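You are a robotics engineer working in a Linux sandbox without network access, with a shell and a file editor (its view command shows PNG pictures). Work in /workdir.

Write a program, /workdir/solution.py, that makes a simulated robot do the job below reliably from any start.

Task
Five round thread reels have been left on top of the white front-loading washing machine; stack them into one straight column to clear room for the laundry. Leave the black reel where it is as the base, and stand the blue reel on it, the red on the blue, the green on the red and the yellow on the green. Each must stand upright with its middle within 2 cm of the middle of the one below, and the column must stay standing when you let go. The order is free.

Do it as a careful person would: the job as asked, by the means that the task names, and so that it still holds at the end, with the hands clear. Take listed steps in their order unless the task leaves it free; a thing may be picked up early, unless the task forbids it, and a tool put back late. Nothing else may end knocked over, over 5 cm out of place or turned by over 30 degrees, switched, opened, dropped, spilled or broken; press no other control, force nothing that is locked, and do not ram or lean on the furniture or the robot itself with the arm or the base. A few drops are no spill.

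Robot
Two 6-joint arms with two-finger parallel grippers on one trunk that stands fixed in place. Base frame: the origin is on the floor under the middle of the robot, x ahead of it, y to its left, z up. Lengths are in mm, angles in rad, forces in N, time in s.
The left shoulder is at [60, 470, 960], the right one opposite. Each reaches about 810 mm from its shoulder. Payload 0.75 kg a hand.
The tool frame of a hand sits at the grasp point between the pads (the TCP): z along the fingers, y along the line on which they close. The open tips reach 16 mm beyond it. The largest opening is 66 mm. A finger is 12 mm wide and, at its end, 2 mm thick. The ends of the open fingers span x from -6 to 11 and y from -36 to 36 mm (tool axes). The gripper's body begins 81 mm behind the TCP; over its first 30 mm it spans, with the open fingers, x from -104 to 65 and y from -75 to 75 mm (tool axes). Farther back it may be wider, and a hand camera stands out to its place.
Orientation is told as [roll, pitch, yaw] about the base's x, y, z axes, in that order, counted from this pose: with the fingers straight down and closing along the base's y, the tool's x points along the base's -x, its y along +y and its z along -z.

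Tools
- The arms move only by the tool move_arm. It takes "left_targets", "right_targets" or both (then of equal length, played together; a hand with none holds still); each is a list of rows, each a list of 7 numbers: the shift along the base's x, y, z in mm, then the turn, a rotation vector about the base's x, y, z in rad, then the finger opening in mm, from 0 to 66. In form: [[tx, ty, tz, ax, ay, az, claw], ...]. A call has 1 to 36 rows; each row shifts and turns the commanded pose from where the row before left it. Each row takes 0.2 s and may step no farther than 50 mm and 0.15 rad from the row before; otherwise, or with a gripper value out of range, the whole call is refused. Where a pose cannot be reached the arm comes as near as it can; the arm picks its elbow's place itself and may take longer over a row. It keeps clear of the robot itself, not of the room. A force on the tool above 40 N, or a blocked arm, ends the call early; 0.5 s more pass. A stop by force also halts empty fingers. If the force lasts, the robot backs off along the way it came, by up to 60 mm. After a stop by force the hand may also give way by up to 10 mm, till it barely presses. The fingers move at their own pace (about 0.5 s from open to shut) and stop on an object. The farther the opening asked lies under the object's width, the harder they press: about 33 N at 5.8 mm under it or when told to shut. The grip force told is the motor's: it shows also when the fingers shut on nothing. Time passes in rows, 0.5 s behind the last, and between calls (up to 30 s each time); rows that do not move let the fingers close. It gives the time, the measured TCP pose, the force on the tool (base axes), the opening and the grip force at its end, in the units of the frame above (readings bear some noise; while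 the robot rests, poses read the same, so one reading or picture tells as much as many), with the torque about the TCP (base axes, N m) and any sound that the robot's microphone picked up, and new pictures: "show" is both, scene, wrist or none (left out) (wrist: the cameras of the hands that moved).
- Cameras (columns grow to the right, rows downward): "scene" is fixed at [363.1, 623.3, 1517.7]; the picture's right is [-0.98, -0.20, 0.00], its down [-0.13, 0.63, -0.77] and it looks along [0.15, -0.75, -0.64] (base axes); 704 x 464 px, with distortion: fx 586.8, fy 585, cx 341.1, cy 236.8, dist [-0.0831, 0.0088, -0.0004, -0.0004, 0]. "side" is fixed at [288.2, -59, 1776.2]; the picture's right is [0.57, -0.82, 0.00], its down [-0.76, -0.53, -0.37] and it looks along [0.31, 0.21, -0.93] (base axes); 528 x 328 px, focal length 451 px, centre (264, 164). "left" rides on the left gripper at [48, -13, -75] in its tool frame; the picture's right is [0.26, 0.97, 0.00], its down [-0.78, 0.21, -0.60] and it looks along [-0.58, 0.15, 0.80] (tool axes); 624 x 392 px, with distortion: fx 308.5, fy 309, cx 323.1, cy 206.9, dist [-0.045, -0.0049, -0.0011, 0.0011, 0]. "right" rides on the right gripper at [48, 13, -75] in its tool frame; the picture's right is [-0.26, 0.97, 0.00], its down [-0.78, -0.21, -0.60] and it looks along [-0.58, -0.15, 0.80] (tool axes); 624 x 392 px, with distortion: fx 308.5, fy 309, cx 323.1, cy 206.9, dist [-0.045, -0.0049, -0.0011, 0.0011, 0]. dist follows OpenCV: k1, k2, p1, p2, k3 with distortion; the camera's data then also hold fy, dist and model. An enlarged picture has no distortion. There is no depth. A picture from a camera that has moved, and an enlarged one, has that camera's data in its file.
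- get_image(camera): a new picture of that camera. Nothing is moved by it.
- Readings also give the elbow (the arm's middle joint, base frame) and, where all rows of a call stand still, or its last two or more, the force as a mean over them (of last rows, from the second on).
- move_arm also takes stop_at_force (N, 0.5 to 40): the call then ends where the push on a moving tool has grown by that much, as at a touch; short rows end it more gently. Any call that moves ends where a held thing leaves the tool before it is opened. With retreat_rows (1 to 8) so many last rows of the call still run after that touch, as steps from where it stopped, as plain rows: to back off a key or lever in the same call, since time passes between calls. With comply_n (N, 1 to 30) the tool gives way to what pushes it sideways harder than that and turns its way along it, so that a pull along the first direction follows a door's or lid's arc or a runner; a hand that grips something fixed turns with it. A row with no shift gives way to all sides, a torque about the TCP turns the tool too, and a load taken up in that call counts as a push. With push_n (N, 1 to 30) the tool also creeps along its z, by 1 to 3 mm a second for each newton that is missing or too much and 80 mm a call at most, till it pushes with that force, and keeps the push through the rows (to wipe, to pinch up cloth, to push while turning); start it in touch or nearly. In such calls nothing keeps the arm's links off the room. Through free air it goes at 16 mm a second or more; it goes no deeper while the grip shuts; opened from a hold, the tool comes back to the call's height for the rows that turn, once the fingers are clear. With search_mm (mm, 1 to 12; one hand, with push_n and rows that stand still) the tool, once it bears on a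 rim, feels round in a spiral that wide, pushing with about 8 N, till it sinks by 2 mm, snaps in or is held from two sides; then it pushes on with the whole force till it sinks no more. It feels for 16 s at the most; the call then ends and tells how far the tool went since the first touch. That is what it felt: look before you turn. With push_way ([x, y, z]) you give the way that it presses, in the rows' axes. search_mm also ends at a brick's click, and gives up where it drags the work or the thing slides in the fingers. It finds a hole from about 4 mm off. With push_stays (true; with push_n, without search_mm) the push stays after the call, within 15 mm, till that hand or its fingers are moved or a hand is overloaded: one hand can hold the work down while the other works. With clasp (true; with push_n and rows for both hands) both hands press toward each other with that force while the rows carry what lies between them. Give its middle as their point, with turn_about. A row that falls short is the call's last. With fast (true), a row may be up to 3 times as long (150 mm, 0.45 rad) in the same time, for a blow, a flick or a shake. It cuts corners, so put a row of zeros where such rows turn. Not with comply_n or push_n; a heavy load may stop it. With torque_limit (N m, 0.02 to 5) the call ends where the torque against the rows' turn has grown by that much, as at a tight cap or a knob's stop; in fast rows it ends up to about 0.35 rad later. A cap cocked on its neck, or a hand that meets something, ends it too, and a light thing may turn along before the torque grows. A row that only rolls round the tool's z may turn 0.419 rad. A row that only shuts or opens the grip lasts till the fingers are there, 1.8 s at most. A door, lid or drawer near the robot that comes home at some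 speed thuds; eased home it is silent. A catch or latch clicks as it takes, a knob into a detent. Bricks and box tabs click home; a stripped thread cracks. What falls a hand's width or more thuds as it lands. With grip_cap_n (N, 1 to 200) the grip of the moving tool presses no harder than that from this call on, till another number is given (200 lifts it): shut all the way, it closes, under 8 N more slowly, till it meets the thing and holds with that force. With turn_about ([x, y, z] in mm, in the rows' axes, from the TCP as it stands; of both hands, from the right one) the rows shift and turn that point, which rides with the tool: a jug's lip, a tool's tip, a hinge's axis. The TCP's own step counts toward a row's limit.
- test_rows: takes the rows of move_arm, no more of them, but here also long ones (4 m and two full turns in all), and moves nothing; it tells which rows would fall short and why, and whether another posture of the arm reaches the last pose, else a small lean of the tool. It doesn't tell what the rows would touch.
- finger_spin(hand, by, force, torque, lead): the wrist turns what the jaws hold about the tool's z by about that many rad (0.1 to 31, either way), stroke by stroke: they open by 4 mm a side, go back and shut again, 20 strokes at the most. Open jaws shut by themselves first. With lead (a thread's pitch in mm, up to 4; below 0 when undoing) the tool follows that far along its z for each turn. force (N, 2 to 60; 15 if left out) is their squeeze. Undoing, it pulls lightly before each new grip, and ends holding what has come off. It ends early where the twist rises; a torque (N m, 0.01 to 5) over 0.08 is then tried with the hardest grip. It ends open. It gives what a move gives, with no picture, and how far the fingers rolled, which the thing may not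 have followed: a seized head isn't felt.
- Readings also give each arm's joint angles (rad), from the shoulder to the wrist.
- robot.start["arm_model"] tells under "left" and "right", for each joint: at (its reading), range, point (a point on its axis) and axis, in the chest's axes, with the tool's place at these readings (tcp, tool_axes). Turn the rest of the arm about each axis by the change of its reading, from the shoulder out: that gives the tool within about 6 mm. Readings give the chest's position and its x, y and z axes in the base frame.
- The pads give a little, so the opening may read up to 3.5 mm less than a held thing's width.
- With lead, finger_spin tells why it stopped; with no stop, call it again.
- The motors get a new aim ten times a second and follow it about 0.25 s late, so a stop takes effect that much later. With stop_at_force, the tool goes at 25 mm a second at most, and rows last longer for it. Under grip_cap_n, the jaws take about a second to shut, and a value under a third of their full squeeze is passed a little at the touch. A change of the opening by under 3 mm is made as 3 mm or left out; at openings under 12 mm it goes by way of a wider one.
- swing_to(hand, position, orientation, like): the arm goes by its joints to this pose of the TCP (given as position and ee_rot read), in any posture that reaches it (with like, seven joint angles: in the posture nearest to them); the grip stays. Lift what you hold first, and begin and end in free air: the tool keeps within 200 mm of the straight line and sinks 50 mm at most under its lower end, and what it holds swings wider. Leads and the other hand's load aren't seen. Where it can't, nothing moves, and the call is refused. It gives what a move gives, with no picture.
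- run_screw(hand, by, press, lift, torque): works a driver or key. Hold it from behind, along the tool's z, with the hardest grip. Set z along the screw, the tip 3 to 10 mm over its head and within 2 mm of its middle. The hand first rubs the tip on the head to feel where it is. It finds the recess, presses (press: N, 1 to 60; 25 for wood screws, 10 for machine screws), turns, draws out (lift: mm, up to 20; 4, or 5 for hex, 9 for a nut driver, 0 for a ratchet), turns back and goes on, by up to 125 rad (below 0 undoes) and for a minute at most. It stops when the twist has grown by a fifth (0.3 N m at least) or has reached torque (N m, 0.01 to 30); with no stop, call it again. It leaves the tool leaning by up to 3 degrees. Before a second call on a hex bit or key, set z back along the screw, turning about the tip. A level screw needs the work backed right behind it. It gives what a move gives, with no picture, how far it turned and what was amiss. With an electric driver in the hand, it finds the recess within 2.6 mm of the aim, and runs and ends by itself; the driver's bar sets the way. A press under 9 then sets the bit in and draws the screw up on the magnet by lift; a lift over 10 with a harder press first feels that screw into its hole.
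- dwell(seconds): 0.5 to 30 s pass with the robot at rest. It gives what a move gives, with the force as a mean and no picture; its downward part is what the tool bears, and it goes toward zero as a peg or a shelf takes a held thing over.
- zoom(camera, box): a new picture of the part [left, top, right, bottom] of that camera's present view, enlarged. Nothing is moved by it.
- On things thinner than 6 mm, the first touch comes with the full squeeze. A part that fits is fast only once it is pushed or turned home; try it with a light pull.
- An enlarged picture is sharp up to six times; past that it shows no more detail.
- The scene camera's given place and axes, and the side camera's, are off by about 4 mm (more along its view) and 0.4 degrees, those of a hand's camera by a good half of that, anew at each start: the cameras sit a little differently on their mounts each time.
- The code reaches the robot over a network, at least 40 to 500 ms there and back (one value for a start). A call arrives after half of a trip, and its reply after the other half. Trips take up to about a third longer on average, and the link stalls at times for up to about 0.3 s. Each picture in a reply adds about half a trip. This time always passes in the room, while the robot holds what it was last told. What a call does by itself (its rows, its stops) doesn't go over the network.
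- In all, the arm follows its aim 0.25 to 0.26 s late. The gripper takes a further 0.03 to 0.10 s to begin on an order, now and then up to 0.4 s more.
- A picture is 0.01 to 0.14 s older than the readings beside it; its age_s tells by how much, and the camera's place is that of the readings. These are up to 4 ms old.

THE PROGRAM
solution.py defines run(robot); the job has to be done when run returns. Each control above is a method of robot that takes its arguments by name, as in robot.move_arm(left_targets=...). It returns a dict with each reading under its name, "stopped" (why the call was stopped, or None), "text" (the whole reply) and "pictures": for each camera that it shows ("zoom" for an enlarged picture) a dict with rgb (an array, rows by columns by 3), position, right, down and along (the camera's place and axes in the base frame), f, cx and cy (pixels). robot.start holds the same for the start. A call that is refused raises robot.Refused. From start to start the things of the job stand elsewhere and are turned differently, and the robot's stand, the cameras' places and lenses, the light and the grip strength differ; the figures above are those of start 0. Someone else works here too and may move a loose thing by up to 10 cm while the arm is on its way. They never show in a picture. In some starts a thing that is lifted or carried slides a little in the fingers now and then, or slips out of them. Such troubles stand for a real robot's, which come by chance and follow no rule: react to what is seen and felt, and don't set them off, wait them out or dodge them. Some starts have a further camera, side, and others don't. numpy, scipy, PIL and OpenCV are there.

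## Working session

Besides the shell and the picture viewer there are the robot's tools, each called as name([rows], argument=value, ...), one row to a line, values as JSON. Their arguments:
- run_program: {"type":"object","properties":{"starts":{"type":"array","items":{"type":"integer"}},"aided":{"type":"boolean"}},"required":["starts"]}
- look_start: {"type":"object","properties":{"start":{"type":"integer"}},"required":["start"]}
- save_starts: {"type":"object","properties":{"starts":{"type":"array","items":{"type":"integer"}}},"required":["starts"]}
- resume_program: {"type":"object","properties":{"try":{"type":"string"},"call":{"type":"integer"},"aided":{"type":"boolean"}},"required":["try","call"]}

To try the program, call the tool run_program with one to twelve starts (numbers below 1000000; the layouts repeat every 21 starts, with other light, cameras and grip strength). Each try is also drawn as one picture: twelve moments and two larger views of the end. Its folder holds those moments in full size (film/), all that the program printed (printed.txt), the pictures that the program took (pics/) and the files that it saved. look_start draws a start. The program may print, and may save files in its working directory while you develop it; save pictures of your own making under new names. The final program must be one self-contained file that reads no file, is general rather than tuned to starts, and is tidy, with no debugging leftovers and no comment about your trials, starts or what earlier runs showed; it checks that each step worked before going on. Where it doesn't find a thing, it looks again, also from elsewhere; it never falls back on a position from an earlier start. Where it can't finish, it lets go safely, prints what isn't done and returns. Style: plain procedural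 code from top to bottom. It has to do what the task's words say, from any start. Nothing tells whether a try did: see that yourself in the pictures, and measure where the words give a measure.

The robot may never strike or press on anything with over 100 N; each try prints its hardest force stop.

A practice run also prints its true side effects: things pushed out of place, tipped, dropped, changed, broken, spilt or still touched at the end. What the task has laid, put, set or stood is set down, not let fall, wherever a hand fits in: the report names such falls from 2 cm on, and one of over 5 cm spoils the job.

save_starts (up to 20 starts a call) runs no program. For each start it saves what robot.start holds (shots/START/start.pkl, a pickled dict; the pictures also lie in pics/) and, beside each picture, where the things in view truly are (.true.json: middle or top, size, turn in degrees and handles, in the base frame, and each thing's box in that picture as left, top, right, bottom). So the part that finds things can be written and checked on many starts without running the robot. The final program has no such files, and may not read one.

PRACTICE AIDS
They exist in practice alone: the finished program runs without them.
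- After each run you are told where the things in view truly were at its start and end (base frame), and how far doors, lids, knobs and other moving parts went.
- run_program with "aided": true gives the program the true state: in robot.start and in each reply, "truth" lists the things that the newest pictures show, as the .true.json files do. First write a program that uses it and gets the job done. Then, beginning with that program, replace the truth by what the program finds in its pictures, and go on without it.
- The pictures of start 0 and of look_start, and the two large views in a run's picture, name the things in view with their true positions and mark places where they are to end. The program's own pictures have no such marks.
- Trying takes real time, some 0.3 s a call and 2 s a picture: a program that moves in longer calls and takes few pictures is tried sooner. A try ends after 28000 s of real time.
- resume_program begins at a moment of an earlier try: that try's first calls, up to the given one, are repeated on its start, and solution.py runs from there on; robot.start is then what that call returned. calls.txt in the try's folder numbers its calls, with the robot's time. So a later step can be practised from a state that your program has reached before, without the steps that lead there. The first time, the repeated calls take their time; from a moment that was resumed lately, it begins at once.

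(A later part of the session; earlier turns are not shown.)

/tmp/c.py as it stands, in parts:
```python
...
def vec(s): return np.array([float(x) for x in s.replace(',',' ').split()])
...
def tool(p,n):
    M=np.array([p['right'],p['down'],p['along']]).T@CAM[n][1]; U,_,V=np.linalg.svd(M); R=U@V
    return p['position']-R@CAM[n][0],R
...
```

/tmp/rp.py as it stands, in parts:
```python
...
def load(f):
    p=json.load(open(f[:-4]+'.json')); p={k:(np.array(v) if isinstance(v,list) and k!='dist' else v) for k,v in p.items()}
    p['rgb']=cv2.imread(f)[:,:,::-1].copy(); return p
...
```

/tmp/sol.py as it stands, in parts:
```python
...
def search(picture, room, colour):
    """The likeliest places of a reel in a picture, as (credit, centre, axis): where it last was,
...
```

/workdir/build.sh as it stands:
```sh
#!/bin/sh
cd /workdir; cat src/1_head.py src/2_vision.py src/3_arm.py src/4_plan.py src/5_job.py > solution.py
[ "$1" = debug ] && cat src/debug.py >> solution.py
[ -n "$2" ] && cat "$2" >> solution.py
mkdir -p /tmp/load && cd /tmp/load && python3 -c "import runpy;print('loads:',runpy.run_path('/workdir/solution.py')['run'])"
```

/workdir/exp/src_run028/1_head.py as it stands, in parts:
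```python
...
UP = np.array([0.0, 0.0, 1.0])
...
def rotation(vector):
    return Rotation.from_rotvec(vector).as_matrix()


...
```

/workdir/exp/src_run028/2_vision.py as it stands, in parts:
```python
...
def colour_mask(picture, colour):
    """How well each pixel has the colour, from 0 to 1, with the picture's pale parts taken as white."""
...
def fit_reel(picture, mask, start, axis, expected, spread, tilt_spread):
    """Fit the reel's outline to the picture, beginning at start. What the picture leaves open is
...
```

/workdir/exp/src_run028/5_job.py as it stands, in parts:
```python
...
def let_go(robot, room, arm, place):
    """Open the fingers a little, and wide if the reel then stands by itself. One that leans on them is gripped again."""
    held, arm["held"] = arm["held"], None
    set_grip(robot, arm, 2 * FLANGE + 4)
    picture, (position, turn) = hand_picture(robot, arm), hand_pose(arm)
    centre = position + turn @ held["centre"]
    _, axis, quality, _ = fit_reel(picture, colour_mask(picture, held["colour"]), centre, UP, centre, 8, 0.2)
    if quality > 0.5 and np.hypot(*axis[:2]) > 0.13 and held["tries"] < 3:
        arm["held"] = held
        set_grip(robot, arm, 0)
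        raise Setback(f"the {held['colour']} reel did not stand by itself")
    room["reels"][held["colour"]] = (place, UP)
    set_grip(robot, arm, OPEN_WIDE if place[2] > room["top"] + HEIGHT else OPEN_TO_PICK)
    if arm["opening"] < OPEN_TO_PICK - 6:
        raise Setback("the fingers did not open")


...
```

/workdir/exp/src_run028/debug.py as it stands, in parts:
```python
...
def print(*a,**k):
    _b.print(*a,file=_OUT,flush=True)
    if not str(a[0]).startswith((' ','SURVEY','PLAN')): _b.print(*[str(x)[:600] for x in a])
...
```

```bash
cd /workdir; grep -B16 -A6 "did not stand" runs/031_start11/log.txt | cut -c1-190; echo ======; grep -B6 -A6 "yellow reel is not" runs/031_start12/log.txt | cut -c1-230
```

```text
      move l 1 by [1.8 1.3 2.4] err [-0.  -2.7  2. ] [-0.3 -0.4 -0. ] lag [ 5. 42. -4. -4. -2.  4.] q [ 0.69  0.67  0.06  0.88 -0.03] F 29 t 201.4
      move l 1 by [ 0.   2.7 -2. ] err [ 0.1 -0.6  0.5] [ 0.2 -0.2  0.1] lag [ 3. 19.  4. -9. -8.  6.] q [ 0.69  0.67  0.07  0.89 -0.03] F 14 t 203.6
      move l 1 by [ -0.1   0.6 -12.5] err [-0.5 -0.5 -0.7] [ 0.2 -0.  -0.1] lag [ 2. 17. -1. -3. -6.  0.] q [ 0.69  0.71  0.07  0.85 -0.03] F 15 t 206.0
   held #52 q0.86 v1.00 [1.  0.9 0.7] pitch 50.4 roll -0.1 open 29.6
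   reg blue 7 True #53 q0.86 v0.51 dshift [ 0.2 -2.1  0.3] shift [ 1.8 -1.6  5.7] tilt [-1.7  2.3 -0. ]
   SCENE red #54 q0.26 v1.00 dshift [0. 0. 0.] alone False
   FOOT beside 2.7 gap 7.5 lean 0.2
      move l 1 by [0.4 2.7 0.4] err [-1.4 -1.8 -3. ] [ 0.4  0.2 -0.1] lag [  5.  22.   3.  -7. -11.   5.] q [ 0.69  0.72  0.07  0.85 -0.03] F 17 t 210.2
      move l 1 by [1.4 1.8 3. ] err [-0.3 -2.3 -3.5] [ 0.1 -0.  -0.2] lag [ 3. 23. -1. -2. -5.  1.] q [ 0.69  0.72  0.06  0.84 -0.02] F 17 t 212.4
      move l 1 by [0.3 2.3 3.5] err [-0.8 -1.5 -6.2] [ 0.3  0.3 -0.2] lag [ 3. 24. -5. -2. -1. -0.] q [ 0.69  0.73  0.06  0.84 -0.02] F 18 t 214.6
      move l 1 by [0.8 1.5 6.2] err [-1.6 -0.4 -6.3] [0.4 0.6 0.1] lag [  4.  46. -16.  -4.  -2.   6.] q [ 0.7   0.73  0.06  0.85 -0.03] F 13 t 216.2
   held #55 q0.89 v1.00 [0.5 0.9 0.3] pitch 50.6 roll -0.1 open 29.6
   reg blue 7 True #56 q0.88 v0.61 dshift [ 0.1 -0.2  0. ] shift [ 1.8 -1.8  5.7] tilt [-1.7  2.2 -0. ]
   SCENE red #57 q0.32 v1.00 dshift [-0. -0.  0.] alone False
   FOOT beside 1.7 gap 2.1 lean 0.4
   LETGO #58 q0.53 v1.00 lean 7.8 off [-4.4  2.1  3.8]
the red reel did not stand by itself
      move l 1 by [-37.7  29.7  80. ] err [ 0.2 -1.2 -5.8] [ 0.6  0.5 -0.3] lag [  1.  28.   5.   2. -13.  -5.] q [ 0.9   0.82  0.06  0.97 -0.02] F 18 t 227.1
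      move l 1 by [-235.6   94.    10.9] err [ 2.2 -1.3  2.2] [-0.4 -0.6 -0.4] lag [-1. 40.  6. -5.  4. -8.] q [ 1.29  1.2   0.    1.67 -0.86] F 20 t 235.3
SURVEY top 857.3 {'black': [581.7, 57.8, 884.8], 'blue': [581.1, 56.4, 939.8], 'green': [632.1, 169.9, 884.8], 'yellow': [628.0, -56.1, 884.8]} [([480.0, -189.0, 872.0], 18.0)]
   place way: rate 21.1 swing -10 lean 0
      move l 1 by [123.1 -94.6  -6.8] err [-0.9  0.6  2.1] [ 0.  -0.   0.2] lag [  3.   2.   0.  -4. -11.   8.] q [1.23 1.29 0.03 0.8  0.03] F 6 t 244.9
   held #64 q0.80 v1.00 [7.9 1.2 8. ] pitch 54.9 roll 0.3 open 29.6
======
      move l 1 by [-38.   29.3  80. ] err [ 1.4 -0.6 -6.2] [0.5 0.3 0.2] lag [ 2. 25. -4. -8. -3.  6.] q [ 0.91  0.73 -0.    0.96  0.01] F 18 t 322.0
      move l 2 by [-249.4  641.9  -51.8] err [ 0.8 -0.1  3.3] [ 0.4 -0.4 -0.1] lag [ 3. 35.  4.  0. -1.  0.] q [ 1.34  1.32 -0.    1.61  0.82] F 17 t 344.2
SURVEY top 862.0 {'black': [580.3, 69.6, 889.5], 'blue': [580.9, 69.4, 944.5], 'red': [581.7, 68.1, 999.5], 'green': [583.6, 69.4, 1054.5], 'yellow': [621.5, -186.3, 889.5]} [([468.0, -216.0, 877.0], 18.0)]
PLAN yellow right pitch 45 swing -10 RELAY [525.  -30.  889.5] rate 11.8 cpu 3.0
      move r 1 by [ 246.7  -60.8 -146.7] err [-0.6  1.   0.3] [ 0.   0.3 -0.3] lag [ -4.   8.   5.  -4. -16.  -5.] q [ 1.08  1.44 -0.44  0.6   0.67] F 7 t 354.2
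   reg yellow 45 False #104 q0.88 v1.00 dshift [0. 0. 0.] shift [  7.3 -45.3  15.8] tilt [ 0.9 -1.8  0. ]
the yellow reel is not where it was
      move r 1 by [-247.    60.1  147.5] err [-0.2 -0.1  1.8] [ 0.3 -0.3 -0. ] lag [  0.  35. -12.   2.   3.   0.] q [ 1.14  0.87 -0.    1.85  1.05] F 9 t 358.6
SURVEY top 862.0 {'black': [580.3, 69.6, 889.5], 'blue': [580.9, 69.4, 944.5], 'red': [581.7, 68.1, 999.5], 'green': [583.6, 69.4, 1054.5], 'yellow': [621.4, -186.5, 889.5]} [([468.0, -216.0, 877.0], 18.0)]
PLAN yellow right pitch 50 swing 0 RELAY [525.  -30.  889.5] rate 11.8 cpu 3.3
      move r 1 by [ 264.9 -122.8 -126. ] err [0.4 0.9 2.4] [ 0.2 -0.  -0.1] lag [ -2.  39.   5.  -0. -10.  -4.] q [1.17 1.51 0.   0.54 0.  ] F 18 t 371.4
   reg yellow 45 True #110 q0.85 v1.00 dshift [-13.    9.2  17.8] shift [-13.    9.2  17.8] tilt [ 0.  -2.4  0. ]
      move r 1 by [ 12.7 -10.  -20.2] err [-0.2  1.6  0. ] [-0.1 -0.2 -0. ] lag [ -7.   7. -10.  13.   2. -13.] q [ 1.12  1.48  0.06  0.55 -0.07] F 15 t 373.6
```

```bash
cd /workdir; grep -A30 "did not stand" runs/031_start11/log.txt | grep -v "move l" | cut -c1-150 | head -22; grep -n "" runs/031_start11/calls.txt | awk '$2>214 && $2<228' | cut -c1-60; python - <<'E'
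import cv2,glob,json,numpy as np
d='runs/031_start11/pics/'
L=[]
for f in sorted(glob.glob(d+'*.json')):
    j=json.load(open(f)); t=j.get('t')
    L.append((f.split('/')[-1][:-5],t))
print([x for x in L if 100<=int(x[0][:3])<=150])
E
```

```text
the red reel did not stand by itself
SURVEY top 857.3 {'black': [581.7, 57.8, 884.8], 'blue': [581.1, 56.4, 939.8], 'green': [632.1, 169.9, 884.8], 'yellow': [628.0, -56.1, 884.8]} [([480
   place way: rate 21.1 swing -10 lean 0
   held #64 q0.80 v1.00 [7.9 1.2 8. ] pitch 54.9 roll 0.3 open 29.6
   reg blue 40 True #65 q0.92 v1.00 dshift [ 0.7  4.8 -3. ] shift [2.6 3.  2.7] tilt [-1.9  1.8 -0. ]
   held #66 q0.86 v1.00 [7.8 1.  6.9] pitch 55.4 roll -0.0 open 29.6
   reg blue 18 True #67 q0.82 v1.00 dshift [-0.9 -2.7  1.4] shift [1.6 0.3 4.1] tilt [-1.8  1.4 -0. ]
   held #68 q0.86 v1.00 [8.3 0.8 8.5] pitch 55.4 roll 0.1 open 29.6
   reg blue 10 True #69 q0.77 v1.00 dshift [-0.7 -0.7  1.1] shift [ 0.9 -0.4  5.2] tilt [-1.8  1.2 -0. ]
   held #70 q0.88 v1.00 [7.9 1.1 7.3] pitch 55.6 roll -0.0 open 29.6
   reg blue 7 True #71 q0.82 v0.34 dshift [-0.4 -2.4  1.3] shift [ 0.5 -2.8  6.5] tilt [-1.9  1.3 -0. ]
   SCENE red #72 q0.12 v1.00 dshift [0. 0. 0.] alone False
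   FOOT beside 2.9 gap 9.9 lean 1.4
   held #73 q0.85 v1.00 [7.8 1.1 6.8] pitch 55.5 roll -0.1 open 29.6
   SCENE red #74 q0.26 v1.00 dshift [0. 0. 0.] alone True
   FOOT beside 0.4 gap 14.0 lean 0.3
107:107 214.6 s move_arm
108:108 216.2 s move_arm
109:109 216.7 s get_image
110:110 217.8 s zoom
111:111 219.8 s move_arm
112:112 220.2 s get_image
113:113 222.2 s move_arm
114:114 227.1 s move_arm
[('103_left', None), ('107_left', None), ('111_left', None), ('112_scene', None), ('114_left', None), ('115_scene', None), ('123_left', None), ('124_zoom', None), ('130_left', None), ('131_zoom', None), ('133_left', None), ('139_scene', None), ('140_zoom', None), ('141_zoom', None), ('142_zoom', None), ('143_zoom', None), ('145_left', None), ('149_left', None), ('150_scene', None)]
```

```bash
cd /workdir; python - <<'E'
import cv2,numpy as np,json
d='runs/031_start11/pics/'
n=['130_left','133_left','145_left','131_zoom']
T=[cv2.resize(cv2.imread(d+k+'.png'),(624,392)) for k in n]
for t,k in zip(T,n): cv2.putText(t,k,(4,16),0,0.6,(0,0,255),2)
cv2.imwrite('/tmp/e2.png',np.vstack([np.hstack(T[:2]),np.hstack(T[2:])]))
for k in n[:2]: print(k,json.load(open(d+k+'.json')).get('position'))
E
```

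```text
130_left [504.5, 99.1, 1018.5]
133_left [504.9, 99.5, 1020.0]
```

View /tmp/e2.png

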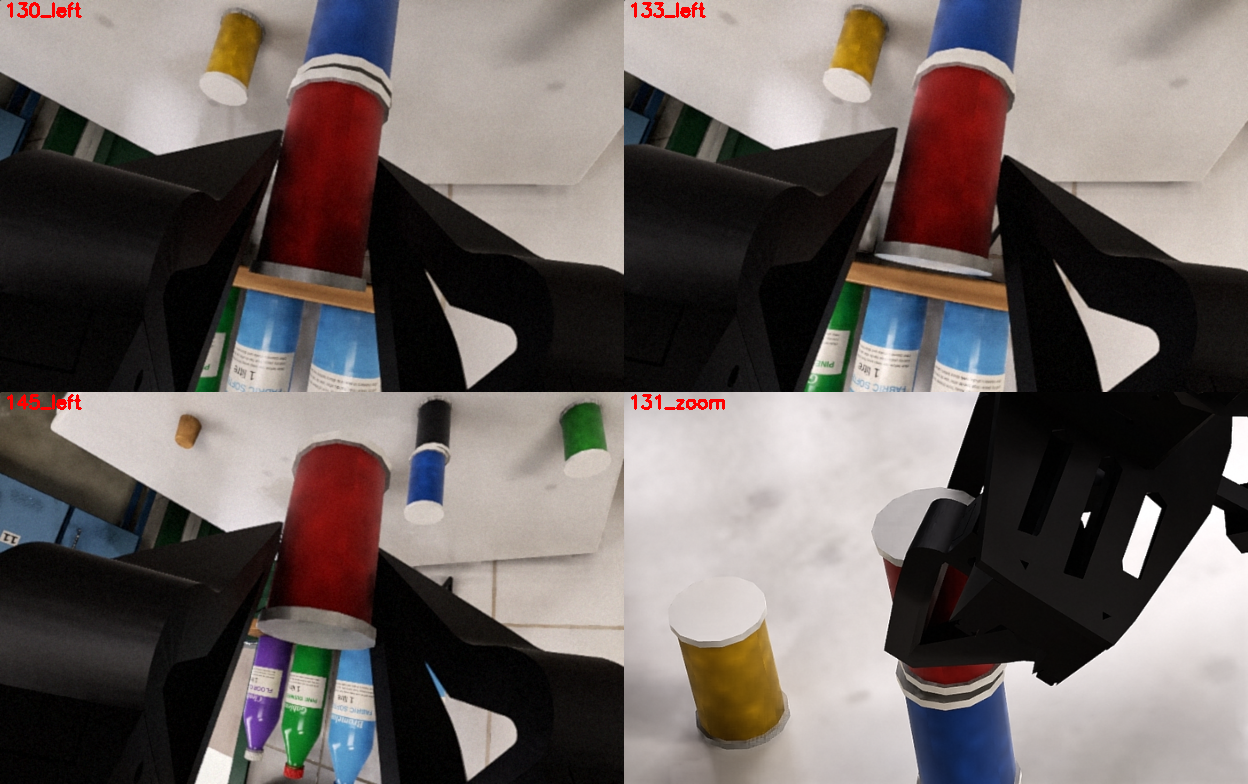

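```bash
cd /workdir; grep -h LETGO runs/027_*/log.txt runs/028_*/log.txt runs/030_*/log.txt runs/031_*/log.txt | python -c "
import sys,re,numpy as np
a=np.array([[float(x) for x in re.search(r'q([\d.]+) v([\d.]+) lean ([\d.]+)',l).groups()] for l in sys.stdin])
print(len(a),'q pct',np.percentile(a[:,0],[0,2,5,10,25,50]),'lean pct',np.percentile(a[:,2],[50,75,90,95,99,100]))
print(a[(a[:,2]>3.5)|(a[:,0]<0.6)].tolist())"
./build.sh; cp solution.py /tmp/sol.py; cat /tmp/c.py | head -30; grep -l "let_go\|LETGO" runs/0{16,17,18,19,20,21,22,23,24,25,26}_*/log.txt 2>/dev/null
```

```text
169 q pct [0.42   0.6472 0.708  0.73   0.8    0.84  ] lean pct [0.8  1.6  2.32 2.8  4.66 7.8 ]
[[0.42, 1.0, 3.1], [0.78, 1.0, 5.0], [0.88, 1.0, 3.6], [0.78, 1.0, 4.5], [0.53, 1.0, 7.8], [0.46, 1.0, 0.5]]
loads: <function run at 0x7fd312f94040>
import sys,re,glob,json
exec(open('/tmp/sol.py').read())
np.set_printoptions(suppress=True,precision=1,linewidth=200)
def vec(s): return np.array([float(x) for x in s.replace(',',' ').split()])
def load(f):
    p=json.load(open(f[:-4]+'.json')); p={k:(np.array(v) if isinstance(v,list) and k!='dist' else v) for k,v in p.items()}
    p['rgb']=cv2.imread(f)[:,:,::-1].copy(); return p
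CAM={'left':(np.array([48,-13,-75.]),np.array([[0.26,0.97,0],[-0.78,0.21,-0.6],[-0.58,0.15,0.8]])),'right':(np.array([48,13,-75.]),np.array([[-0.26,0.97,0],[-0.78,-0.21,-0.6],[-0.58,-0.15,0.8]]))}
def tool(p,n):
    M=np.array([p['right'],p['down'],p['along']]).T@CAM[n][1]; U,_,V=np.linalg.svd(M); R=U@V
    return p['position']-R@CAM[n][0],R
def pairs(run):
    fs=[f for f in sorted(glob.glob(run+'/pics/*.png')) if '/000_' not in f]; kind=[f[:-4].split('_')[-1] for f in fs]
    P=[(fs[i-1],fs[i]) for i in range(1,len(fs)) if kind[i]=='scene' and kind[i-1] in('left','right') and (i+1==len(fs) or kind[i+1]!='zoom')]
    E=[];held=None;q=None
    for l in open(run+'/log.txt'):
        if l.startswith('SURVEY'): reels=eval(l[l.index('{'):l.index('}')+1]); held=None
        if l.startswith('PLAN'): col=l.split()[1]
        m=re.match(r'\s+move .* q \[(.*?)\]',l)
        if m: q=vec(m[1])
        m=re.match(r'   held .*\[(.*?)\] pitch (\S+) roll (\S+)',l)
        if m: pt,ro=np.radians([float(m[2]),float(m[3])]); held=(vec(m[1]),unit(np.array([-np.cos(pt),ro,-np.sin(pt)])))
        m=re.match(r'   reg (\w+) (14|12) True .* shift \[(.*?)\] tilt \[(.*?)\]',l)
        if m: E.append(dict(base=m[1],reach=int(m[2]),shift=vec(m[3]),tilt=rotation(np.radians(vec(m[4]))),held=held,col=col,reels=reels,q=q))
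    return [(e,p) for e,p in zip(E,P)] if len(E)==len(P) else print('mismatch',run,len(E),len(P)) or []
if __name__=='__main__':
  for run in sys.argv[1:]:
    print(run)
    for e,(hf,sf) in pairs(run):
        if e['held'] is None: continue
```

```bash
cd /workdir; cat > /tmp/lg2.py <<'E'
exec(open('/tmp/c.py').read().split('def pairs')[0])
import os
def cases(run):
    # pictures taken by let_go: a hand picture right after a zoom that follows a hand picture, with no zoom after it
    fs=[f for f in sorted(glob.glob(run+'/pics/*.png')) if '/000_' not in f]; k=[f[:-4].split('_')[-1] for f in fs]
    P=[fs[i] for i in range(2,len(fs)-1) if k[i] in('left','right') and k[i-1]=='zoom' and k[i-2]==k[i] and k[i+1]!='zoom']
    E=[]
    for l in open(run+'/log.txt'):
        if l.startswith('PLAN'): col=l.split()[1]
        m=re.match(r'   held .*\[(.*?)\] pitch',l)
        if m: held=vec(m[1])
        m=re.match(r'   reg .* tilt \[(.*?)\]',l)
        if m: tilt=rotation(np.radians(vec(m[1])))
        if l.startswith('   FOOT'): foot=True
        if l.startswith('   LETGO'):
            if foot: E.append((col,held,tilt,l.strip()))
            foot=False
        if l.startswith('SURVEY'): foot=False
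    return list(zip(P,E)) if len(P)==len(E) else print('mismatch',run,len(P),len(E)) or []
for run in sorted(glob.glob('runs/02[78]_*')+glob.glob('runs/03[01]_*')):
    for f,(col,held,tilt,l) in cases(run):
        q0=float(re.search(r'q([\d.]+)',l)[1]); l0=float(re.search(r'lean ([\d.]+)',l)[1])
        if q0>0.7 and l0<3: continue
        p=load(f); pos,R=tool(p,f[:-4].split('_')[-1]); c=pos+R@held; up=tilt.T@UP; m=colour_mask(p,col); out=[]
        for start in (c,c-3*up):
            s,a,q,_=fit_reel(p,m,start,up,c,8,0.2); out.append('q%.2f lean %.1f'%(q,np.degrees(np.arccos(min(1,a@up)))))
        print(f[5:],col,'log q%.2f lean %.1f |'%(q0,l0),' | '.join(out))
E
python /tmp/lg2.py 2>&1 | tail -30
```

```text
027_start21/pics/304_left.png yellow log q0.76 lean 3.1 | q0.73 lean 2.7 | q0.80 lean 2.4
027_start39/pics/189_left.png green log q0.66 lean 2.5 | q0.67 lean 2.3 | q0.66 lean 2.5
027_start43/pics/205_left.png green log q0.70 lean 1.0 | q0.71 lean 0.1 | q0.75 lean 0.2
027_start43/pics/325_left.png yellow log q0.73 lean 3.1 | q0.76 lean 3.0 | q0.74 lean 3.1
027_start64/pics/350_left.png yellow log q0.68 lean 2.0 | q0.68 lean 1.7 | q0.68 lean 1.8
028_start33333/pics/182_left.png green log q0.64 lean 0.3 | q0.33 lean 0.7 | q0.68 lean 0.6
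028_start999998/pics/407_right.png yellow log q0.68 lean 1.4 | q0.68 lean 1.7 | q0.68 lean 2.0
030_start8/pics/222_left.png green log q0.70 lean 1.7 | q0.68 lean 1.6 | q0.70 lean 1.2
031_start11/pics/133_left.png red log q0.53 lean 7.8 | q0.48 lean 7.6 | q0.88 lean 0.8
```

```bash
cd /workdir; python - <<'E'
p='src/5_job.py'; s=open(p).read()
old='''    centre = position + turn @ held["centre"]
    _, axis, quality, _ = fit_reel(picture, colour_mask(picture, held["colour"]), centre, UP, centre, 8, 0.2)
'''
new='''    centre, mask = position + turn @ held["centre"], colour_mask(picture, held["colour"])
    fits = [fit_reel(picture, mask, centre - sunk * UP, UP, centre, 8, 0.2) for sunk in (0, 3)]
    _, axis, quality, _ = max(fits, key=lambda fit: fit[2])
'''
assert s.count(old)==1; open(p,'w').write(s.replace(old,new))
E
./build.sh; cp -r src exp/src_final1
python -m pyflakes solution.py 2>&1 | head; wc -l solution.py; grep -n -i -E "debug|open\(|trial|run 0|start [0-9]|truth|TODO|imwrite|np\.save|sleep" solution.py; awk 'length>122' solution.py | wc -l; grep -n "print(" solution.py
python - <<'E'
import ast,re
s=open('/workdir/solution.py').read(); t=ast.parse(s)
names=[n.name for n in t.body if isinstance(n,ast.FunctionDef)]+[x.id for n in t.body if isinstance(n,ast.Assign) for g in n.targets for x in ast.walk(g) if isinstance(x,ast.Name)]
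print('unused:',[n for n in names if len(re.findall(r'\b'+n+r'\b',s))<2 and n!='run'])
import random; random.seed(5)
L=[random.randrange(100,47000)*21+k for k in range(21)]; random.shuffle(L); print(L,[x%21 for x in L])
E
```

```text
loads: <function run at 0x7f1472f84180>
python3.13: No module named pyflakes
1246 solution.py
2
909:        print("looking with the hands for:", ", ".join(missing_reels(room)))
1030:            print(setback)
1231:                print("done: the five reels stand in one column")
1240:            print(setback)
1246:    print("not done; these reels are not in the column:", ", ".join(ORDER[level:]))
unused: []
[952332, 750452, 899455, 791992, 526129, 345260, 217970, 73468, 642922, 895260, 647654, 353641, 142440, 341454, 495518, 157911, 731561, 344849, 513778, 42006, 859362] [3, 17, 4, 19, 16, 20, 11, 10, 7, 9, 14, 1, 18, 15, 2, 12, 5, 8, 13, 6, 0]
```

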